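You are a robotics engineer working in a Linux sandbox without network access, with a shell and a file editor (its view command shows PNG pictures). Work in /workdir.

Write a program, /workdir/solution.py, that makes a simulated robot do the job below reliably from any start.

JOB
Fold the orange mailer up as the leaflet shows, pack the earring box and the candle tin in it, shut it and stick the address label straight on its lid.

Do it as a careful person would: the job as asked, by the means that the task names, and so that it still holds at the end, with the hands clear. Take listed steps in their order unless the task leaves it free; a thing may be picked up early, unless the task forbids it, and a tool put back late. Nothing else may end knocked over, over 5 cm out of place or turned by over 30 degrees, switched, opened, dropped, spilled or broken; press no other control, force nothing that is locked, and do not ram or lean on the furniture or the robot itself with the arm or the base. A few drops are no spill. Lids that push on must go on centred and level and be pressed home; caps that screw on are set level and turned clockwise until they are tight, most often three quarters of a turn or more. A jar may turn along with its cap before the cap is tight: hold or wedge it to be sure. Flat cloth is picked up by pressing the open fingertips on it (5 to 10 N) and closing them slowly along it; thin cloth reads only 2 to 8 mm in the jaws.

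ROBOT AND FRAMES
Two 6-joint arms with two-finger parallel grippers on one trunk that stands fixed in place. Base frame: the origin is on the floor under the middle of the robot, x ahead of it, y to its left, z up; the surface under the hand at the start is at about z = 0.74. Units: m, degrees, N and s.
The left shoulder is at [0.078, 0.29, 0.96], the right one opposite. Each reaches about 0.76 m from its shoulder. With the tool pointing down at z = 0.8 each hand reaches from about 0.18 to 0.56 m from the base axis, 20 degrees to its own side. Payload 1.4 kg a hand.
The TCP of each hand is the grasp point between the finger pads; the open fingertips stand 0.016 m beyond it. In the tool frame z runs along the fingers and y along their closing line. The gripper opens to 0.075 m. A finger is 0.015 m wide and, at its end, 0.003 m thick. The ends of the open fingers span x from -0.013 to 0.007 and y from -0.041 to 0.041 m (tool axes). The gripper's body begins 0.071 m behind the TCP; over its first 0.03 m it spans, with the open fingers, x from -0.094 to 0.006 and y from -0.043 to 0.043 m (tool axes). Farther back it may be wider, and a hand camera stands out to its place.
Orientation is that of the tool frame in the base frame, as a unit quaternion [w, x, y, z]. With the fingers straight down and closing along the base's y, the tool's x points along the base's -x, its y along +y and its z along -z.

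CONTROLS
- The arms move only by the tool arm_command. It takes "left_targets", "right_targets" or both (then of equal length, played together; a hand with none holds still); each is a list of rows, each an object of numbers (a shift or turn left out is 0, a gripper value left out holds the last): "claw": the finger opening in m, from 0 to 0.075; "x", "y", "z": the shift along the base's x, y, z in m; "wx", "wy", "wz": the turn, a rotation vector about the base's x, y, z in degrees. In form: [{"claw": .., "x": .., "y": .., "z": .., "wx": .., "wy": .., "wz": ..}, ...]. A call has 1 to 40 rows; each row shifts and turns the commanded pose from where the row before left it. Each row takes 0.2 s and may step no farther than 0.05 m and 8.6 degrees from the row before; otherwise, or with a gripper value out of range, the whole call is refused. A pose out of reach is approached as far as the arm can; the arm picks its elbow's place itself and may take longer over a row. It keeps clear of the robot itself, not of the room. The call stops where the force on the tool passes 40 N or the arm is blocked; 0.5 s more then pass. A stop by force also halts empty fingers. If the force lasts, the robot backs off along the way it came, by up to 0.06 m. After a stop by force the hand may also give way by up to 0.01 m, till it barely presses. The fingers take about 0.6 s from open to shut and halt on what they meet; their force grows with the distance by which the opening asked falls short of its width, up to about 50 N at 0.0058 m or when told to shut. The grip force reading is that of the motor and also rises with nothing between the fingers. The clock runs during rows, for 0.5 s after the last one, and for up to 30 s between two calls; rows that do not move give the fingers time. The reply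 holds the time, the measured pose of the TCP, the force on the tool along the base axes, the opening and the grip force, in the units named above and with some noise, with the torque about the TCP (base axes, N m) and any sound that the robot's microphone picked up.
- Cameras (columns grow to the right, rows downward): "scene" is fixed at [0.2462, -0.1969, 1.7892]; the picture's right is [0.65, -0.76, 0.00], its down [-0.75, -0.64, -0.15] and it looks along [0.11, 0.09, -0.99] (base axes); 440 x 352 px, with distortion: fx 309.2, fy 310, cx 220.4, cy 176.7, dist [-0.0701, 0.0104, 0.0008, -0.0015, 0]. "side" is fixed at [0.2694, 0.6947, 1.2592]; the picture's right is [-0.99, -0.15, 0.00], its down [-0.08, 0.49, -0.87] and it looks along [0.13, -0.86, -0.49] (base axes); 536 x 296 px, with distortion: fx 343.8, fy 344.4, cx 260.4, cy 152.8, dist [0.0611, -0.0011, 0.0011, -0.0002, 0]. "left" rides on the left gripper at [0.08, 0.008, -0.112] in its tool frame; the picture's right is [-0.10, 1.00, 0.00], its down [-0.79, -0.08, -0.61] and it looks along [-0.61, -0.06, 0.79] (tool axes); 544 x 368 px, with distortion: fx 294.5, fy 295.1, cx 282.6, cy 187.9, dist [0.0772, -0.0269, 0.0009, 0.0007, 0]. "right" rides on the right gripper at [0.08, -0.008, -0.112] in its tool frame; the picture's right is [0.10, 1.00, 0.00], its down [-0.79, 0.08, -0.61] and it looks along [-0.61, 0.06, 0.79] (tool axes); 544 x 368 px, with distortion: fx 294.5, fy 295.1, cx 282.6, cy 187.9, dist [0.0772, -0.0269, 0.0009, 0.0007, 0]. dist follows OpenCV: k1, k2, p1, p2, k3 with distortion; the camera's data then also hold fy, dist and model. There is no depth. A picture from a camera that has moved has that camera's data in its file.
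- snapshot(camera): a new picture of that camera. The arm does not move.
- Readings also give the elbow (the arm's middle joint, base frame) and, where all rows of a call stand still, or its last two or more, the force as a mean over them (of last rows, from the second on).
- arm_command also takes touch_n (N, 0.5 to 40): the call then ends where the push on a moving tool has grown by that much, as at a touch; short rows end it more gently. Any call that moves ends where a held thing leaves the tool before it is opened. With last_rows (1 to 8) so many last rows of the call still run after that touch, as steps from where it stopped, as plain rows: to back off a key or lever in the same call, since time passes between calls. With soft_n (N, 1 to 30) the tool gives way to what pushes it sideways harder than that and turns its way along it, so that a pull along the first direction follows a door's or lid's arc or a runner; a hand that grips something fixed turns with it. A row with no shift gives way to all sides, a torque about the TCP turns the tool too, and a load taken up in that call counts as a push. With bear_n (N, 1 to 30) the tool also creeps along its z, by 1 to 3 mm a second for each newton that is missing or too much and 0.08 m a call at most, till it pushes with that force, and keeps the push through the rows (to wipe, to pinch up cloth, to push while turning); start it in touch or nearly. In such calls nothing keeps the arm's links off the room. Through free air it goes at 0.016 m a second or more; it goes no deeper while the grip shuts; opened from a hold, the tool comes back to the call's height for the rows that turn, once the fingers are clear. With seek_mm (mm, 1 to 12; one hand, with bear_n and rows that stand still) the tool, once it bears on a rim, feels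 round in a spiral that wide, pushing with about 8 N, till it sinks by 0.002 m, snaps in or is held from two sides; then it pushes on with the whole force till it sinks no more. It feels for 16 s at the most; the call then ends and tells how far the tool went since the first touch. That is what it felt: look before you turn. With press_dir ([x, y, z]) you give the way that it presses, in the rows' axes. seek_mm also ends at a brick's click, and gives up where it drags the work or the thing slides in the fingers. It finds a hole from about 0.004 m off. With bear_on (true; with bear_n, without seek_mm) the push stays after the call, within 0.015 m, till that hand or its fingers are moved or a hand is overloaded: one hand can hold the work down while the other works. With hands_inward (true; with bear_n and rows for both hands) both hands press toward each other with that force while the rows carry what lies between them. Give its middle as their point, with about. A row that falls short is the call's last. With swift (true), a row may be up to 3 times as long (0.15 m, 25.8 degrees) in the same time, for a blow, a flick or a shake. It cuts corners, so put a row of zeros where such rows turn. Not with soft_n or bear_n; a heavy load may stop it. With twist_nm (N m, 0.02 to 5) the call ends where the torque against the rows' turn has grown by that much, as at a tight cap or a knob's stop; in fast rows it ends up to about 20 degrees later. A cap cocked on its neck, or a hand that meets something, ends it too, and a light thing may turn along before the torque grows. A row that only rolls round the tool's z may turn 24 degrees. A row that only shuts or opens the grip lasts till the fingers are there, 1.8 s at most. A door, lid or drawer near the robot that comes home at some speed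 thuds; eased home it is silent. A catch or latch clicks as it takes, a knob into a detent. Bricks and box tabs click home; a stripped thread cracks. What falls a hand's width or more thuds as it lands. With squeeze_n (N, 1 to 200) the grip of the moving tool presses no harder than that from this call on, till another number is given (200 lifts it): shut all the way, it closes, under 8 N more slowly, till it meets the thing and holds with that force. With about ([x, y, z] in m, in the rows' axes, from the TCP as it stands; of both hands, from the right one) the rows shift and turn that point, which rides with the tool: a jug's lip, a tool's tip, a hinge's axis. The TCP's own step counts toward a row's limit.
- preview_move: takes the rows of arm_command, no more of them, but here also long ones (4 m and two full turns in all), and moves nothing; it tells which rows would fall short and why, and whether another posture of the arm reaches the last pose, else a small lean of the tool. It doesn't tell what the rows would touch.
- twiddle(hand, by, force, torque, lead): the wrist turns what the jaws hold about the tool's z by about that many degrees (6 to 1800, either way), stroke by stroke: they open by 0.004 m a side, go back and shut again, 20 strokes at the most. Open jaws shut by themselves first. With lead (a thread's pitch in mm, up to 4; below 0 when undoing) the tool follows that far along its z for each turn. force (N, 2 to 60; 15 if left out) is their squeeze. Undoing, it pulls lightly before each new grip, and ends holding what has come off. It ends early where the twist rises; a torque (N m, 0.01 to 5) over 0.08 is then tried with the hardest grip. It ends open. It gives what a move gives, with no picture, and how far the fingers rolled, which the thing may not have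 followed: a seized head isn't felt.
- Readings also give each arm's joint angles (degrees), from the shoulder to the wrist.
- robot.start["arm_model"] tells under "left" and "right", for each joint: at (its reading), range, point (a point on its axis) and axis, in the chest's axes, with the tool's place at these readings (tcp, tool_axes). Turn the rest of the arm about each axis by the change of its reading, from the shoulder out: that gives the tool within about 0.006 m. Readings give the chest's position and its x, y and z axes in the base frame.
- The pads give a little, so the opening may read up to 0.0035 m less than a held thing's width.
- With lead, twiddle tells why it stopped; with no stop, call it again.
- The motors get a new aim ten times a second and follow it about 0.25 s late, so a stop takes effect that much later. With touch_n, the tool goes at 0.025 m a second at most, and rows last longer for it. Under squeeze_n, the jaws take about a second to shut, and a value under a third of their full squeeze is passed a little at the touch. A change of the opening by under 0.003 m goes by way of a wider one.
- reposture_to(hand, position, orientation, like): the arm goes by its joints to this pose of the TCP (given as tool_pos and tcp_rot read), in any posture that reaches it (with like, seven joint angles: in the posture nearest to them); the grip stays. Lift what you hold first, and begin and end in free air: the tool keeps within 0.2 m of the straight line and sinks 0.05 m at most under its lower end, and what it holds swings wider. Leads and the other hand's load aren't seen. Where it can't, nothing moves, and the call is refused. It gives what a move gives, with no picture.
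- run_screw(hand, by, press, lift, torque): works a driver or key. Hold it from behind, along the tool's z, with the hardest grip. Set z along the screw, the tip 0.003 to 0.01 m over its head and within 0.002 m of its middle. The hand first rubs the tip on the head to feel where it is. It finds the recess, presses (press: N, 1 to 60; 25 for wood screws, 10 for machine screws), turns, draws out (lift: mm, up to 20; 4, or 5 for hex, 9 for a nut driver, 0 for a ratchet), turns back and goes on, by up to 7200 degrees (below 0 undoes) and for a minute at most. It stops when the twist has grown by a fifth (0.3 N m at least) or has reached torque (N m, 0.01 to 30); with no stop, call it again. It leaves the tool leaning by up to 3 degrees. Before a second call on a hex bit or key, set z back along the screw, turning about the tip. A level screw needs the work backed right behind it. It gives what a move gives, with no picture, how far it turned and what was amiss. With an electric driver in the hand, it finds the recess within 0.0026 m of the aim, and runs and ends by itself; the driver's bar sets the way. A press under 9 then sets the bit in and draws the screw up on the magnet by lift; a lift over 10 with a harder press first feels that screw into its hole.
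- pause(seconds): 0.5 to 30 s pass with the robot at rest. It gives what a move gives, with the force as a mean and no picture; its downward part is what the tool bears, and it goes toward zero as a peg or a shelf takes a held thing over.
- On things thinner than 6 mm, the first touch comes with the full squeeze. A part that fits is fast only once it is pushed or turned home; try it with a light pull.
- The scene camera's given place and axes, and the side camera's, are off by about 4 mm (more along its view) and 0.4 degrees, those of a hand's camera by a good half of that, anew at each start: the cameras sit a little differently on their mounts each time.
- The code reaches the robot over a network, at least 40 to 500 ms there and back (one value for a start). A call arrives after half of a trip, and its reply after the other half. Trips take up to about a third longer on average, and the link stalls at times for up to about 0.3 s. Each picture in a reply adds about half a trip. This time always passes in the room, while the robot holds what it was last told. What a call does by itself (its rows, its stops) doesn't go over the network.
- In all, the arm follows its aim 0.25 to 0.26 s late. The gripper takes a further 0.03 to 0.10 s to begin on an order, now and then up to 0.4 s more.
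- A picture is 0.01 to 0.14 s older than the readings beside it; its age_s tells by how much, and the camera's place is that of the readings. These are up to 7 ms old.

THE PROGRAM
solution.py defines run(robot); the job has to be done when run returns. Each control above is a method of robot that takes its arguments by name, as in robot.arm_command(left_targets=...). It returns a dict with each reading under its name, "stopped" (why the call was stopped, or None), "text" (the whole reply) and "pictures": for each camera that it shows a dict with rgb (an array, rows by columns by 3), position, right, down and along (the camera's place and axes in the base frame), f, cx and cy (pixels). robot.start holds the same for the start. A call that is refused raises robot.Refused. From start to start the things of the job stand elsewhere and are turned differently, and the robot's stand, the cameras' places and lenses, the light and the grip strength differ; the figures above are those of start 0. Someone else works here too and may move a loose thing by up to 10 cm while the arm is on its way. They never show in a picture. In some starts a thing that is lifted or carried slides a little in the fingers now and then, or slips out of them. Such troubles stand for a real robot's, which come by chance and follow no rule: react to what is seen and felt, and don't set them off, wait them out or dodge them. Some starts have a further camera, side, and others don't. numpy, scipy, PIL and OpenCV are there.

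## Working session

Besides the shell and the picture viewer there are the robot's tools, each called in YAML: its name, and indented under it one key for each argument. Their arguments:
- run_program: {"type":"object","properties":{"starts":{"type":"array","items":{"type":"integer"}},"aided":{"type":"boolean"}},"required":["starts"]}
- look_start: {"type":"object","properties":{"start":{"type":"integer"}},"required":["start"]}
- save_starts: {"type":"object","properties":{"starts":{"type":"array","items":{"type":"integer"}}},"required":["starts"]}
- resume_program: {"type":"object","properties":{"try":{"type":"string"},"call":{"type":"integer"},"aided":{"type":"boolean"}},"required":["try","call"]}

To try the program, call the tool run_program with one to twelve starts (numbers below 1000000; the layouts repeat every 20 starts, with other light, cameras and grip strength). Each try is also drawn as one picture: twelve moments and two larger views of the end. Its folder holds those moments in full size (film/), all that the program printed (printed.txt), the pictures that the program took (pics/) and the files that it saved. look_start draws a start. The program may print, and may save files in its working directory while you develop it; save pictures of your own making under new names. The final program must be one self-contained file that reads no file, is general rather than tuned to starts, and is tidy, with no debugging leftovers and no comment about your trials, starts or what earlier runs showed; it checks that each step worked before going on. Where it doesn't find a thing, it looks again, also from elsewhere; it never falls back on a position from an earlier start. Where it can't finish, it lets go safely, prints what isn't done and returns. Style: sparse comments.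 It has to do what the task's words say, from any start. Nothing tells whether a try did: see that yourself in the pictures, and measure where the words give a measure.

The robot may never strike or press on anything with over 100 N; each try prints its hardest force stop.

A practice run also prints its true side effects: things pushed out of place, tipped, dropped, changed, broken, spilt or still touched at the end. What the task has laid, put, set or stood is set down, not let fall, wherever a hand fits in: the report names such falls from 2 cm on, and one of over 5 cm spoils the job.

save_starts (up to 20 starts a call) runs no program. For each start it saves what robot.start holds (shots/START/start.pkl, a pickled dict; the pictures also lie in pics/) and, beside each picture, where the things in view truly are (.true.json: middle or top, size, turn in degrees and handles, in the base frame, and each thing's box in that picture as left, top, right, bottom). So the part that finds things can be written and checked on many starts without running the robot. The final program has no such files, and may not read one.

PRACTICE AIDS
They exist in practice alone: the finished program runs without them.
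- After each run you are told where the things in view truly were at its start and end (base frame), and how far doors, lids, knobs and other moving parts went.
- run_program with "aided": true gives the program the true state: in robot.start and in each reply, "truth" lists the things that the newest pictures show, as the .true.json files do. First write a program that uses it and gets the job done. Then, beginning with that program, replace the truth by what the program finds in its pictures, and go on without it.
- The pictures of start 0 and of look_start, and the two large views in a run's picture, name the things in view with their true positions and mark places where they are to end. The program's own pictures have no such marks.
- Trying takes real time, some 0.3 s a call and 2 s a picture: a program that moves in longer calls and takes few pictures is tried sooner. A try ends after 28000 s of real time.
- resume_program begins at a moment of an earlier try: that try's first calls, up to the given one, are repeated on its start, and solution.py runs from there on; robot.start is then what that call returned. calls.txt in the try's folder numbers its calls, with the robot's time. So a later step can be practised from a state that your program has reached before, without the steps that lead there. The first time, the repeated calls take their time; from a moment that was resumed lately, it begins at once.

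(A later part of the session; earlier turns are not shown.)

```bash
cd /workdir; awk '/LOOK 22[0-9]/,0' runs/062_start3/log.txt | cut -c1-200
```

```text
  LOOK 224 r (408 18 -91)  F90 B82 o+33 t+3 f+93 b+87 f-94 b-89 | true (1 -5 1) F90 B81 f+93 o+34 f-93 b-87 | cpu 0.4
    225 r(107 -5 105) e(-8 1 3) F(1 3 -0) o20.2 | (1 -5 1) o+79 t+5 i+4 w+2
    226 r(43 -0 32) e(-3 -4 -3) F(1 -0 3) o50.0 | (1 -5 1) o+90 t+77 i+59
  ! 227 stopped in row 8 (right hand): the held thing left the tool; the commanded pose is now the measured one
    228 r(77 32 32) e(-1 -9 -8)r(-2 -0 1) F(-0 -2 -1) o13.9 | (-0 -2 2) f+89 t+71 i+103
    229 r(79 32 32) e(-1 -8 -7)r(-2 0 1) F(1 -0 -1) o8.8 | (-0 -2 2) i+110
    230 r(79 32 32) e(-1 -8 -7)r(-2 0 1) F(1 -0 -0) o8.8 | (-0 -2 2) 
    231 r(79 32 20) e(-0 -8 2) F(3 -9 19) o8.8 | (-0 -2 2) 
    232 r(79 32 14) e(0 -7 6)r(2 -2 0) F(3 -13 26) o9.1 | (-0 -2 2) b+90
    233 r(79 32 14) e(3 -8 -1)r(2 -2 0) F(3 -12 27) o9.1 | (-0 -2 2) t+74 i+106
  ! 234 None heard: click
    234 r(79 32 14) e(-2 -6 2)r(1 -1 0) F(0 -7 21) o14.3 | (-0 -2 2) t+81 i+98
    235 r(79 32 16) e(-3 -2 1) F(-1 1 -1) o29.9 | (-0 -2 2) 
    236 r(80 -20 85) e(1 -2 -1) F(0 -0 -2) o30.2 | (-0 -2 2) 
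    237 l(-42 -58 19) e(-0 -3 -3) F(2 1 -1) o38.3 | (-0 -2 2) 
    238 l(-71 -61 85) e(-2 -1 -0) F(-0 -1 -1) o38.3 | (-0 -2 2) 
  LOOK 244 l r (413 19 -89)  F89 B83 o+90 t+82 i+88 f+92 b+86 f-94 b-87 | true (-0 -7 -0) F90 B83 t+83 f-93 b-87 | cpu 2.5
== 7 locking the right side wall call 244 t 425 cpu 5
  AT 244 (413 19 -89) s 1 leeway 22
  LOOK 247 (412 19 -89)  F89 B83 o+90 t+82 i+88 f+91 b+86 f-94 b-87 | true (-0 -6 -0) F90 B83 f+89 b+90 o+90 t+83 i+97 f-93 | cpu 0.2
    248 r(79 -0 68) e(-0 -0 0) F(0 -0 1) o3.0 | (-0 -7 -0) 
    249 r(79 -0 60) e(1 -1 -1) F(1 -0 22) o3.0 | (1 -6 1) F83 L-3 w+-2
    250 r(85 -10 100) e(2 -2 -1) F(-0 -1 -2) o3.0 | (1 -6 1) 
  LOOK 256 l r (413 19 -88)  F87 B82 o+90 t+90 i+90 f+92 b+86 f-95 b-90 | true (1 -6 -0) F83 f+90 t+84 f-93 b-87 | cpu 0.5
== 8 the left side wall call 256 t 445 cpu 6
  AT 256 (413 19 -88) s -1 leeway 20
  LOOK 258 (412 18 -88)  F87 B82 o+90 t+90 i+90 f+92 b+86 f-95 b-90 | true (0 -5 -0) F83 B83 f+90 b+90 o+90 t+84 i+96 f-93 | cpu 0.2
    260 r(44 -54 19) e(0 0 0) F(2 -2 1) o45.6 | (1 -6 -0) 
    261 r(44 -52 19) e(0 0 0) F(1 -2 0) o2.3 | (0 -6 -0) F89
    262 r(44 -52 19) e(2 -0 -3) F(3 -4 14) o2.3 | (1 -5 -0) 
  LOOK 264 l (414 19 -87)  F90 B82 o+91 t+90 i+90 f+92 b+86 f-93 b-91 | true (1 -6 -1) F90 B83 f+89 b+90 o+90 t+84 i+96 f-93 | cpu 0.4
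    266 l(-216 -30 5) e(-2 -1 -2) F(-0 -1 0) o2.0 r(43 -53 46) e(2 -1 -1) F(-0 -0 -2) o2.3 | (1 -8 -1) t8 F82
    267 l(-204 -30 4) e(4 -1 -2) F(-1 -0 -0) o1.9 | (6 -9 -1) t8 
    268 l(-199 -30 19) e(6 -1 0)r(-0 -2 -1) F(-2 0 -1) o1.9 r(43 -53 19) e(6 -2 -2) F(2 0 16) o2.2 | (5 -7 -1) F90 o-11 t-8 i-7
    269 l(-107 -5 105) e(5 -4 -1)r(-1 -1 -1) F(1 3 -0) o2.0 | (6 -6 -1) o-74
    270 l(-215 -5 52) e(-2 -0 -2) F(0 -3 -0) o2.0 | (6 -6 -1) o-34 t-1 i-1
    271 l(-108 56 102) e(-1 1 -3) F(-1 4 -1) o2.0 | (6 -6 -1) w-6
    273 l(-215 -5 52) e(-2 1 -3) F(-1 2 -0) o2.0 | (6 -6 -1) B90
  LOOK 275 l (414 14 -88)  F90 B91 o+92 t+90 i+90 f+92 b+86 o-33 t--4 i-8 f-93 b-91 | true (1 -6 -0) F90 B90 f+89 b+89 o+90 t+84 i+96 f-93 o-34 | cpu 0.3
    276 l(-107 -5 105) e(6 0 2)r(-0 -1 -1) F(0 4 0) o19.9 | (1 -6 -0) o-79 t-5 i-4 w-1
    277 l(-43 -0 32) e(2 -4 -4)r(-1 -1 -1) F(0 -0 3) o49.8 | (-0 -6 -0) b-90 o-90 t-99 i-35
  ! 278 stopped in row 8 (left hand): the held thing left the tool; the commanded pose is now the measured one
    279 l(-77 32 32) e(-0 -3 -3) F(-1 -1 -2) o13.9 | (2 -2 -2) f-89 t-71 i-105
    280 l(-79 32 32) e(0 -4 -3) F(-2 -1 0) o8.6 | (2 -2 -2) i-109
    281 l(-79 32 32) e(0 -4 -3) F(-2 -1 -1) o8.6 | (2 -2 -2) 
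    282 l(-79 32 20) e(-2 -3 7)r(0 2 -0) F(-5 -11 23) o9.1 | (2 -2 -2) 
    283 l(-79 32 14) e(-4 -2 10)r(2 2 0) F(-6 -15 30) o9.2 | (2 -1 -2) 
    284 l(-79 32 14) e(-6 -3 7)r(2 3 1) F(-6 -15 33) o9.3 | (2 -1 -2) t-74 i-106
  ! 285 None heard: click
    285 l(-79 32 14) e(-2 -4 2)r(1 2 -0) F(-1 -8 21) o14.5 | (2 -0 -2) t-95 i-85
    286 l(-79 32 16) e(7 -5 -1) F(1 -3 0) o30.4 | (2 -0 -2) 
    287 l(-80 -20 85) e(2 -1 -1) F(-1 0 -2) o30.4 | (2 -0 -2) 
    288 r(39 -58 19) e(1 -0 -2) F(-1 1 -0) o38.0 | (2 -0 -2) 
    289 r(68 -61 85) e(2 -0 -1) F(0 -0 -1) o38.0 | (2 -0 -2) 
  LOOK 295 l r (419 12 -90)  F89 B90 o+91 t+90 i+90 f+91 b+81 o-90 t-57 i-49 f-93 b-91 | true (0 -5 0) F90 L0 t+83 f-89 b-89 o-90 t-94 i-85 | cpu 2.6
  TROUBLE 295 the mailer has not taken the fold
GAVE UP the left side wall
```

```bash
cd /workdir; wc -l src/*.py dev/*.py; ls runs | tail -8
```

```text
    59 src/card.py
   484 src/core.py
   291 src/hands.py
   290 src/plan.py
   428 src/task.py
   450 src/vision.py
    11 dev/build.py
    36 dev/c1.py
    15 dev/c10.py
    12 dev/c11.py
    27 dev/c2.py
    48 dev/c3.py
    21 dev/c4.py
    39 dev/c5.py
    18 dev/c6.py
    17 dev/c7.py
    12 dev/c8.py
    16 dev/c9.py
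    22 dev/g0.py
    25 dev/g1.py
    24 dev/g2.py
    38 dev/g3.py
    17 dev/lk.py
    15 dev/m.py
    13 dev/m2.py
    10 dev/m3.py
    11 dev/m4.py
    66 dev/mock.py
    32 dev/rp.py
    14 dev/run1.py
     3 dev/sub.py
    19 dev/t1.py
    32 dev/tools.py
    76 dev/wrap.py
  2691 total
056_start3
057_start0
057_start3
058_start3
059_start3
060_start3
061_start3
062_start3
```

```bash
cd /workdir; cat src/task.py
```

```text
from plan import *

# ---------------------------------------------------------------- the job

SIDEWAYS, FACING = ((1, 0), (-1, 180)), -90
LABEL_X = 12


def flat(dip, camera, skew):
    """Jaws in a plane that dips toward +y, the camera to the left (+1) or right, the fingers skewed within the plane."""
    x = np.array([-camera, 0, 0.0])
    return rx(-dip) @ rz(skew) @ np.c_[x, np.cross(EYE[1], x), EYE[1]]


class Job(Planner):

    # ------------------------------------------------ back and front walls

    def press_down(self, pin, force):
        self.do(other=[pin.but(speed=30), pin.but(force=force, speed=60)])

    def lift_base(self):
        """Tips the base up about the back crease while the other hand holds the back wall down."""
        def arc(angle, radius, roll, claw, along=0, across=0, speed=150):
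            y, z = polar(radius, angle)
            force = polar(along, -angle) + polar(across * min(1, angle / 15), 90 - angle)
            return Way((30, 51.5 - y, z), tilt(-90, 0, roll), claw, -1, (0, *force), speed)

        pin, edge = Way((-20, 98, 3), tilt(-90, 0, -48), 2), arc(0, 172, 6, 72)
        under = arc(2, 178, 33, 62)
        lying = self.state['back'] < 5
        self.go(edge.by(z=50) if lying else under.by(z=70), pin.by(z=45))
        self.confirm()
        self.do([edge.by(z=9) if lying else under.by(z=20)], [pin.by(z=10)], settle=True)
        self.press_down(pin, (0, -4, -27))
        if lying:
            # the fingertip carries the edge up by friction, far enough to leave a gap under it
            self.do([edge.but(speed=30), edge.but(force=(0, 0, -3), speed=30), edge.by(y=13, force=(0, 0, -3), speed=40),
                     edge.by(y=13, force=(0, 4, -3), speed=60)])
            self.do([arc(0.5, 159, 6, 72, 5, 2.5, 40)] + [arc(a, 159, 6 - a / 6, 72, 12, 2.5, 60) for a in (2, 5, 10, 15, 20, 28, 36)])
            self.do([arc(33, 159, 3, 72), arc(28, 188, 6, 72), arc(11, 188, 33, 62)])
        self.do([under.but(speed=100), arc(4, 138, 33, 62, 4, 2, 60)])
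        self.do([arc(a, 139, 33, 48, np.interp(a, (15, 60), (3, 0)), 2.7, 100) for a in range(15, 110, 13)],
                [pin.but(force=(0, -2, -18))])
        self.expect(back=106)
        self.do([arc(a, 139, 33, 48) for a in (90, 75, 60, 44)] + [arc(44, 139, 33, 48).back(65)])
        self.do(other=[pin.but(speed=100), pin.by(y=40, z=55)])
        self.expect(back=50)

    def crease_back(self):
        """Bends the back crease as far as it goes and keeps it there, so that it stays nearly square."""
        def arc(angle, push=0, speed=150):
            y, z = polar(135, angle)
            return Way((20, 51.5 - y, z + 5), tilt(-90, 0, 40), 2, 0, (0, *polar(push, 90 - angle)), speed)

        pin, start = Way((0, 245, 3), tilt(-90, 0, -25), 2), self.state['back']
        self.go(arc(start - 16).back(70), pin.by(z=45))
        self.confirm()
        self.do([arc(start - 16)], [pin.by(z=10)])
        self.press_down(pin, (0, 0, -15))
        self.do([arc(a, 2) for a in np.linspace(start, 142, 6)] + [arc(150, 2.5, 80)])
        self.wait(30)
        self.do([arc(a, 0, 200) for a in np.linspace(140, 64, 6)] + [arc(64).back(70)])
        self.do(other=[pin.but(speed=100), pin.by(y=15, z=60)])
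        self.expect(back=82)

    def fold_front(self):
        """Pinches the raised front wall and rolls it over while laying the base back on the table."""
        def grip(tip, bend, claw=0, depth=16, force=(0, 0), speed=70):
            R, t = fold({'front': bend}, *tipped(tip))['front']
            return Way(R @ (32, -51.5 - depth, 1.5) + t, R @ rz(-18) @ tilt(-90, 0, 90), claw, 0, (0, *force), speed)

        start = self.state['back'] * self.state['on_back'], self.state['front']
        self.go(grip(*start, 40, 85))
        self.confirm()
        self.do([grip(*start, 40, speed=80)], settle=True)
        self.do([grip(*start)], hold=3)
        self.pinched(self.roles()[0], 'front wall')
        self.expect(on_back=False, back=66, front=60)
        self.do([grip(a, b, force=polar(3.6 * (a < 60), -90 - a) + polar(4 * (20 < a < 60), -a))
                 for a, b in ((70, 2), (55, 7), (35, 33), (15, 73)) if a < start[0]] + [grip(0, 106, force=(0, -6.6))])
        self.wait(5)
        self.do([grip(0, 70, force=(0, -1), speed=100)])
        self.do([grip(0, 70, 50)], hold=3)
        self.do([grip(0, 70, 50, 95, speed=120)])

    # ------------------------------------------------ ears and side walls

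    def hold_front(self, pitch=24):
        hold = self.take_front(-44, pitch)
        self.do(other=[hold.but(force=(0, 0, -14))])
        self.look(self.roles()[0])
        return hold

    def fold_ears(self):
        """Pushes one side's two ears well past square, so that they spring back to it."""
        def back(e, push=0):
            x, y = polar(35, -e) + polar(7, 90 - e)
            R = lean(*[np.interp(e, (-15, 45, 90, 125, 155), v)
                       for v in ((0, -20, -40, -55, -60), (42, 42, 35, 30, 25), (0, -15, -20, -25, -30))])
            return Way((80 + x, 51.5 + y, 14), R, 2, 0, (*polar(push, -90 - e), 0), 80)

        def front(e, push=0):
            x, y = polar(35, e) + polar(7, e - 90)
            return Way((80 + x, -51.5 + y, 14), lean(-60, 30, np.interp(e, (0, 90, 155), (-15, -5, 0))), 2, 0,
                       (*polar(push, 90 + e), 0), 80)

        hold, sweep = self.hold_front(), (10, 45, 70, 90, 110, 125, 140, 155)
        self.go(back(-15).but(tip=(152, 80, 34)))
        self.do([back(-15).but(tip=(135, 74, 16), speed=100), back(-15)], settle=True)
        self.do([back(e, 3.2) for e in sweep])
        self.wait(3)
        self.do([back(120), back(80), back(55), back(55).but(tip=(140, 0, 37), speed=150)]
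                + [front(-15).but(tip=tip, speed=150) for tip in ((155, -75, 37), (125, -75, 16))] + [front(-15)])
        self.do([front(e, 3.2) for e in sweep])
        self.wait(3)
        self.do([front(120), front(80), front(55), front(55).but(tip=(145, -15, 37), speed=150), front(55).but(tip=(160, -15, 70), speed=150)])
        self.expect(back_ear_=88, front_ear_=90, back=min(self.state['back'], 66))
        self.leave_front(hold)

    def roll_side(self):
        """Raises a side flap, rolls it over the ears and draws the inner wall down into its slot."""
        def chord(angle, length, along, across):
            (x, z), (fx, fz) = polar(length, angle), polar(-along, angle) + polar(across, angle + 90)
            return Way((83.2 + x, -30, z - 10), tilt(0, 0, 24), 2, 1, (fx, 0, fz), 50)

        def push(wall, curl, force, claw, pitch=30, roll=15, y=-5, speed=60):
            R, t = fold({'outer+': wall, 'top+': curl / 2, 'inner+': curl / 2})['inner+']
            return Way(R @ (188, y, -1.5) + t + (0, 0, 2), tilt(0, pitch, roll), claw, 1, force * R[:, 2], speed)

        def astride(x, y, z, pitch, roll, claw, push=0, speed=50):
            return Way((x, y, z), tilt(0, pitch, roll), claw, 0, (0, 0, -push), speed)

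        hold, aside = self.hold_front(), Way((215, -5, 52), tilt(0, 0, 40), 2, 1)
        if self.angle('outer_') < 15:
            edge = Way((216, -30, 5), tilt(0, 0, 24), 2, 1, speed=60)
            self.go(edge.by(z=28))
            self.do([edge.by(z=9), edge], [hold.but(speed=100), hold.by(z=27)])
            self.do([edge.by(x=-12, z=-1, force=(-3, 0, 0), speed=50)])
            self.do([chord(10, 120, 4, 1), chord(14, 119, 4.5, 1.5)], [hold, hold.but(force=(0, 0, -14))])
            self.do([chord(25, 118, 4, 2), chord(38, 117, 3, 2.4), push(50, 20, 2.5, 2, 15, 22, -20), push(70, 20, 2.5, 2)])
            self.do([push(50, 10, 0, 2, 15, 22, speed=150), push(25, 0, 0, 2, 0, 30, speed=150), aside])
            self.expect(outer_=38, top_=3, inner_=3)
        else:
            self.go(aside)
        if self.state['back'] < 84:
            # the back wall has to stand upright, or its ear props the wall's top
            lid = aside.but(finger=0)
            self.do([lid.but(tip=tip) for tip in ((205, 90, 82), (160, 125, 92))]
                    + [lid.but(tip=tip, speed=100) for tip in ((108, 118, 92), (108, 75, 102))]
                    + [lid.but(tip=(108, 56, 102), force=(0, -1, 0), speed=60)])
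            self.wait(2)
            self.do([lid.but(tip=(108, 80, 102), speed=60), lid.but(tip=(165, 85, 97)), lid.but(tip=(215, 70, 72)), aside])
            self.expect(back=81)
        self.look(self.roles()[0], loose=('outer_', 'top_', 'inner_'))
        if self.angle('outer_') < 15:
            raise Trouble('the side flap has not come up')
        self.do([push(25, 0, 0, 2, 0, 30, speed=150), push(50, 10, 1, 2, 15, 22, speed=100), push(70, 20, 2.5, 20)])
        self.do([push(80, 22, 3, 40), push(90, 26, 3.5, 56), push(90, 65, 4, 56), push(90, 95, 4, 56), push(90, 115, 3, 56),
                 astride(43, 0, 32, 34, 10, 50).but(finger=1, force=(0, 0, -3))])
        self.do([astride(62, 12, 31, 42, 6, 38, 1.5), astride(68, 24, 31, 49, 4, 27), astride(77, 32, 32, 51, 1, 14)])
        self.do([astride(79, 32, 32, 51, 0, 0)], hold=4, squeeze_n=25)
        self.do([astride(79, 32, 32, 51, 0, 0)], hold=2, squeeze_n=8)
        self.do([astride(79, 32, 20, 51, 0, 0, 11, 30)], hold=2)
        self.do([astride(79, 32, 14, 51, 0, 0, 17, 30)], hold=2, contact=HEEL)
        self.do([astride(79, 32, 14, 51, 0, 0, 25, 30)], hold=2, contact=HEEL)
        self.do([astride(79, 32, 14, 51, 0, 14, 18)], hold=3, squeeze_n=200, contact=HEEL)
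        self.do([astride(79, 32, 16, 51, 0, 30)], hold=1, contact=HEEL)
        self.do([astride(80, -20, 85, 35, 1, 30, speed=120)])
        self.expect(outer_=90, top_=86, inner_=92, back=87)
        self.leave_front(hold)

    def seat_side(self):
        """Presses a rolled wall's top, which drives its tab home."""
        top = Way((79, 0, 60), tilt(-30, 10), 4)
        self.go(top.by(z=40))
        self.confirm()
        self.do([top.by(z=8, speed=80)], settle=True)
        self.do([top.but(speed=25), top.but(force=(0, 0, -22), speed=40)], hold=2)
        self.do([top.by(z=2, speed=80), top.by(6, -10, 40)])
        self.expect(top_=90, inner_=90)

    # ------------------------------------------------ goods

    def lowering(self, x):
        """The left or right hand's way down into the mailer."""
        return Way((x, 5, 7), tilt(0, 25), 56)

    def reach_in(self):
        for x in (-30, 30):
            self.do([self.lowering(x).by(y=-20, z=90), self.lowering(x)])

    def inside(self, pose):
        R, t = place(pose_of(self.state))
        local = (place(pose)[1] - t) @ R
        return local[0] if within(local, 130, 80) else None

    def pack(self, name):
        for _ in range(5):
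            try:
                if self.grips_on(name, (25,))[0][0] < 2:
                    self.set_aside(name, np.zeros((0, 3)))
                hand = self.grips_on(name, (25,))[0][1]
                self.arrange([self.reach_in], [(-SIDE[hand], FACING)])
                grip = next(option[1:] for option in self.grips_on(name, (25,)) if option[1] == hand)
                down = self.lowering(-np.copysign(30, sum(self.packed.values()) - 1)).moved(*place(pose_of(self.state)))
                over = down.but(claw=0).by(*rz(self.state['yaw']) @ (0, -14, 80))
                self.pick(name, *grip)
                self.fly({hand: over}, 12)
                self.play_ways({hand: [down.by(z=60, claw=0, speed=100)]})
                self.put(name, hand, down)
                self.inspect()
                self.seek(name, [self.view(hand)])
            except Trouble as trouble:
                self.recover(trouble)
                self.inspect()
                self.seek(name)
            x = self.inside(self.things[name])
            if x is not None:
                self.packed[name] = x
                del self.things[name]
                return
        raise Trouble(f'the {name} could not be packed')

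    # ------------------------------------------------ lid

    def fold_flap(self):
        """One hand holds the lid upright through its flat wing, the other cranks the tuck flap over."""
        def crank(e, push=0):
            R = lean(*[np.interp(e, (-20, 45, 90, 125, 155), v)
                       for v in ((-70, -70, -70, -60, -60), (60, 55, 45, 45, 45), (5, 0, -5, -25, -38))])
            return Way((25, *(polar(43, 90 + e) + polar(5, e) + (53, 162))), R, 2, 0, (0, *polar(push, 180 + e)), 70)

        (hand, holder), hold = self.roles(), Way((-42, 53, 120), tilt(90, -50), 0, speed=60)
        lid = hold.but(tip=(-42, 51.5 + 122 / np.tan(np.radians(self.state['back'] + self.state['lid'] / 2)), 120), claw=40)
        self.go(other=lid.back(105))
        self.confirm()
        self.do(other=[lid.back(30, speed=120), lid], settle=True)
        self.grips[holder] = pose_of(self.state)
        self.do(other=[lid.but(claw=0)], hold=3)
        self.pinched(holder, 'lid')
        self.do(other=[hold])
        self.expect(back=89, lid=0)
        self.look(hand)
        self.go(crank(-20).but(tip=(110, 85, 240)))
        self.do([crank(-16)], settle=True)
        push = 8.5
        for e in (0, 12, 30, 48, 66, 84, 102, 120, 136):
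            way = crank(e, push)
            self.do([way], [hold.but(force=way.force * [0, -1, 0], speed=70)])
            if e and self.tape is None:
                # the crease's resistance is read from how far the fingertip lags
                arm, unit = self.arms[hand], self.placed(hand, crank(e, 1))
                missing = (unit.tip - arm.tip()) @ unit.force / arm.softness(arm.aim, unit.force)
                push = np.clip(push + 0.7 * (missing + 0.2 * (push + missing)), 6, 12)
        self.wait(15)
        self.do([crank(125), crank(100), crank(70), crank(70).but(tip=(120, 0, 200), speed=150)], [hold])
        self.expect(flap=79)
        self.do(other=[hold.but(claw=30)], hold=2)
        self.do(other=[hold.back(105, claw=30, speed=120)])
        self.grips = {}

    def fold_wing(self):
        """Pushes a lid wing round with the finger's flank on its outer edge."""
        def crank(e, push=0):
            way, radius = np.clip(e + 18, 0, 62), np.interp(e, (44, 80), (28, 40))
            off = 7.5 + (49 - radius) * np.tan(np.radians(np.clip(way - e, 0, 18))) - np.interp(e, (62, 120), (0, 4))
            x, y = polar(radius, -e) + polar(off, 90 - e)
            y += hinge - push / 5 * np.interp(e, (0, 45, 90, 135), (10, 8, 0, -6))
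            return Way((72 + x, y, np.interp(e, (44, 80), (105, 108))), lean(-way, *polar(55, -way)), 2, 0,
                       (*polar(push, -90 - e), 0), 80)

        hold = self.hold_front(36)
        hinge = 51.5 + 115 / np.tan(np.radians(self.state['back'] + self.state['lid'] / 2))
        self.go(crank(-22).but(tip=(140, hinge + 35, 125)))
        self.do([crank(-22)], settle=True)
        self.do([crank(e, np.interp(e, (60, 110), (4.8, 3.8))) for e in (0, 20, 35, 50, 65, 80, 95, 110, 125, 140, 150, 160)])
        self.wait(10)
        self.do([crank(130), crank(100), crank(70), crank(70).but(tip=(135, -25, 130), speed=150)])
        self.expect(wing_=102)
        self.leave_front(hold)

    def shut_lid(self):
        """Swings the lid down with its corner in the V of the open fingers, which keeps the flap bent in."""
        def vee(angle, reach, claw, force=(0, 0), roll=0, speed=60):
            y, z = hinge + polar(100 - reach, 90 + angle) + polar(1.5, angle)
            return Way((15, y, z), rx(roll) @ tilt(90, 30), claw, -1, (0, *force), speed)

        hinge, start = (51.5, 1.5) + polar(57.8, self.state['back']), self.state['back'] + self.state['lid'] - 90
        corner = vee(start, 10, 26)
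        self.go(corner.by(15, 8, 35))
        self.confirm()
        self.do([corner.by(y=5, z=14, speed=80)], settle=True)
        self.do([corner.by(y=2, force=(0, 0, -2), speed=40), vee(start, 16, 26, (0, -5))])
        swing = ((0, 20, (-3, -9), 0), (12, 26, (-2, -9), 0), (25, 26, (-1, -7), 0), (40, 26, (0, -5), 10),
                 (52, 26, (0, -4), 22), (60, 26, (0, -3.7), 30), (68, 26, (0, -3.5), 36))
        self.do([vee(a, reach, 26, force, roll) for a, reach, force, roll in swing if a >= min(start, 68)])
        self.expect(lid=180 - self.state['back'], flap=90, **{'wing+': 90, 'wing-': 90})
        self.do([vee(70, 26, 50, (0, -4), 25)], hold=1)
        self.do([vee(80, 26, 56, (0, -5), 5), vee(88, 26, 56, (0, -6), -10), vee(91, 26, 56, (0, -10), -15)])
        self.wait(10)
        self.do([vee(88, 26, 56, roll=-15), vee(88, 26, 56, roll=-15).but(tip=(15, -25, 120))])

    # ------------------------------------------------ label

    def label_grips(self):
        """The tool's axes that can take the label off the printer, the flattest first."""
        arm, options = self.arms['right'], []
        for grip in product((40, 48, 56), (-1, 1), range(-32, 33, 8)):
            ways = [Way(tip, flat(*grip), 22).moved(*place(self.things[LABEL])) for tip in ((0, -24, 76), (0, -70, 110))]
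            joints, rooms = zip(*[arm.inverse(w.p, w.R, False) for w in ways])
            bodies = [arm.body(q, 22) for q in joints]
            margin = min(2 * min(rooms), *[min(gap(b, TRUNK_BOXES), self.room.gaps(b[0][22:], b[1][22:]).min()) + 6 for b in bodies])
            options.append((min(margin, 18) - 0.6 * abs(grip[0] - 48) - grip[1] - 0.2 * abs(grip[2]), grip))
        return [grip for _, grip in sorted(options, reverse=True)]

    def take_label(self, jaws):
        R, t = place(self.things[LABEL])
        self.watch((200, 270), right=(t + (0, 0, LABEL_HEIGHT), (0.15, 0, -1)))
        self.seek(LABEL, [self.view('right')])
        grip = Way((0, -24, 76), flat(*jaws), 22, speed=40)
        there = lambda *ways: {'right': [way.moved(*place(self.things[LABEL])) for way in ways]}
        self.fly({'right': there(grip.by(y=-42, z=34))['right'][0]})
        self.play_ways(there(grip.by(y=-26, speed=80)), settle=True)
        self.play_ways(there(grip), settle=True)
        self.play_ways(there(grip.but(claw=0)), hold=4)
        self.play_ways(there(*[grip.by(0, y, z, claw=0, speed=speed) for y, z, speed in ((-19, 5, 30), (-44, 25, 30), (-46, 60, 60))]))
        self.arms['right'].load = dict(ahead=50, radius=40, width=0)

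    def lay_label(self, jaws):
        """Touches the label's far end to the lid and lays the rest down from there."""
        def arc(angle, radius=63, claw=0, speed=30):
            return Way((LABEL_X, *(polar(radius, 180 - angle) + (40, 60))), flat(*jaws), claw, speed=speed)

        thumb, dip = Way((LABEL_X - 5, 27, 60), tilt(-100, 38), 2), jaws[0]
        self.go(arc(dip).by(z=30), thumb.by(-85, 0, 55))
        self.look()
        self.do([arc(dip).by(z=10, speed=60)], settle=True)
        self.do([arc(dip - 2, speed=20)] + [arc(a, 62 + (a < 20)) for a in np.linspace(dip - 12, 6, 4)])
        self.do(other=[thumb.by(z=15, speed=80), thumb.but(speed=30), thumb.but(force=(0, 0, -6), speed=40)], hold=2)
        self.arms['right'].load = None
        self.do([arc(6, claw=12)], hold=3)
        self.do([arc(6, claw=12, speed=speed).by(*shift) for shift, speed in (((0, -20, -1), 20), ((0, -47, 6), 40), ((40, -57, 55), 100))])
        dabs = [thumb.but(tip=(LABEL_X + x, y, 60)) for x, y in ((0, 0), (0, -28), (-18, -28), (18, -28), (18, 28), (-18, 28))]
        self.do(other=[thumb.by(z=10, speed=80)] + [way for dab in dabs for way in (
            dab.by(z=8, speed=100), dab.but(force=(0, 0, -6), speed=50), dab.by(z=8, speed=80))] + [thumb.by(-45, -15, 50)])

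    def stick_label(self):
        grip = self.label_grips()[0]
        self.arrange([partial(self.lay_label, grip)], [(1, FACING)])
        self.take_label(grip)
        self.lay_label(grip)
        self.inspect()

    # ------------------------------------------------ order of work

    def attempt(self, stage, plans, done, then=(), tries=1):
        """Carries out a stage until the pictures show that it has worked."""
        for _ in range(tries):
            before = self.state
            try:
                self.arrange([stage, *then], plans)
                before = self.state
                stage()
            except Trouble as trouble:
                self.recover(trouble)
                reached, self.state = self.state, before
                self.state = reached if isinstance(trouble, Moved) else posed(self.rehearse(self.s, stage)[1], pose_of(reached))
            self.inspect(before)
            if done():
                return
        raise Trouble('the mailer has not taken the fold')

    def raise_back(self):
        self.attempt(self.lift_base, SIDEWAYS, lambda: self.state['back'] > 35, (self.crease_back, self.fold_front), 6)

    def set_back(self):
        self.attempt(self.crease_back, SIDEWAYS, lambda: self.state['back'] > 75)

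    def raise_front(self):
        self.attempt(self.fold_front, SIDEWAYS, lambda: self.state['front'] > 42 and not self.state['on_back'])

    def turn_ears(self, s):
        self.attempt(self.fold_ears, [(s, FACING)], lambda: min(self.angle('back_ear_'), self.angle('front_ear_')) > 62)

    def raise_side(self, s):
        self.attempt(self.roll_side, [(s, FACING)], lambda: self.angle('outer_') > 75 and self.angle('top_') + self.angle('inner_') > 150)

    def lock_side(self, s):
        self.attempt(self.seat_side, [(s, FACING)], lambda: self.angle('outer_') > 80 and self.angle('top_') + self.angle('inner_') > 165)

    def bend_flap(self):
        self.attempt(self.fold_flap, [(1, FACING), (-1, FACING)], lambda: self.state['flap'] > 62)

    def bend_wing(self, s):
        self.attempt(self.fold_wing, [(s, FACING)], lambda: self.angle('wing_') > 85)

    def close(self):
        def then():
            side, self.s = self.s, 1
            self.lay_label(self.label_grips()[0])
            self.s = side

        self.attempt(self.shut_lid, [(-1, FACING), (1, FACING)], lambda: self.state['back'] + self.state['lid'] > 165, [then])

    def chores(self):
        sides = (('right', 1), ('left', -1))
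        return [('finding the things', self.survey), ('raising the back wall', self.raise_back),
                ('creasing the back wall', self.set_back), ('the front wall', self.raise_front),
                *[(f'the {name} ears', partial(self.turn_ears, s)) for name, s in sides],
                *[chore for name, s in sides for chore in ((f'the {name} side wall', partial(self.raise_side, s)),
                                                           (f'locking the {name} side wall', partial(self.lock_side, s)))],
                *[(f'packing the {name}', partial(self.pack, name)) for name in GOODS],
                ('the tuck flap', self.bend_flap), *[(f'the {name} lid wing', partial(self.bend_wing, s)) for name, s in sides],
                ('shutting the lid', self.close), ('the address label', self.stick_label)]


def run(robot):
    job = Job(robot)
    chores = job.chores()
    try:
        while chores:
            chores[0][1]()
            del chores[0]
        print('Done.')
    except Trouble as trouble:
        job.recover(trouble)
        print('Not done:', ', '.join(name for name, _ in chores))
```

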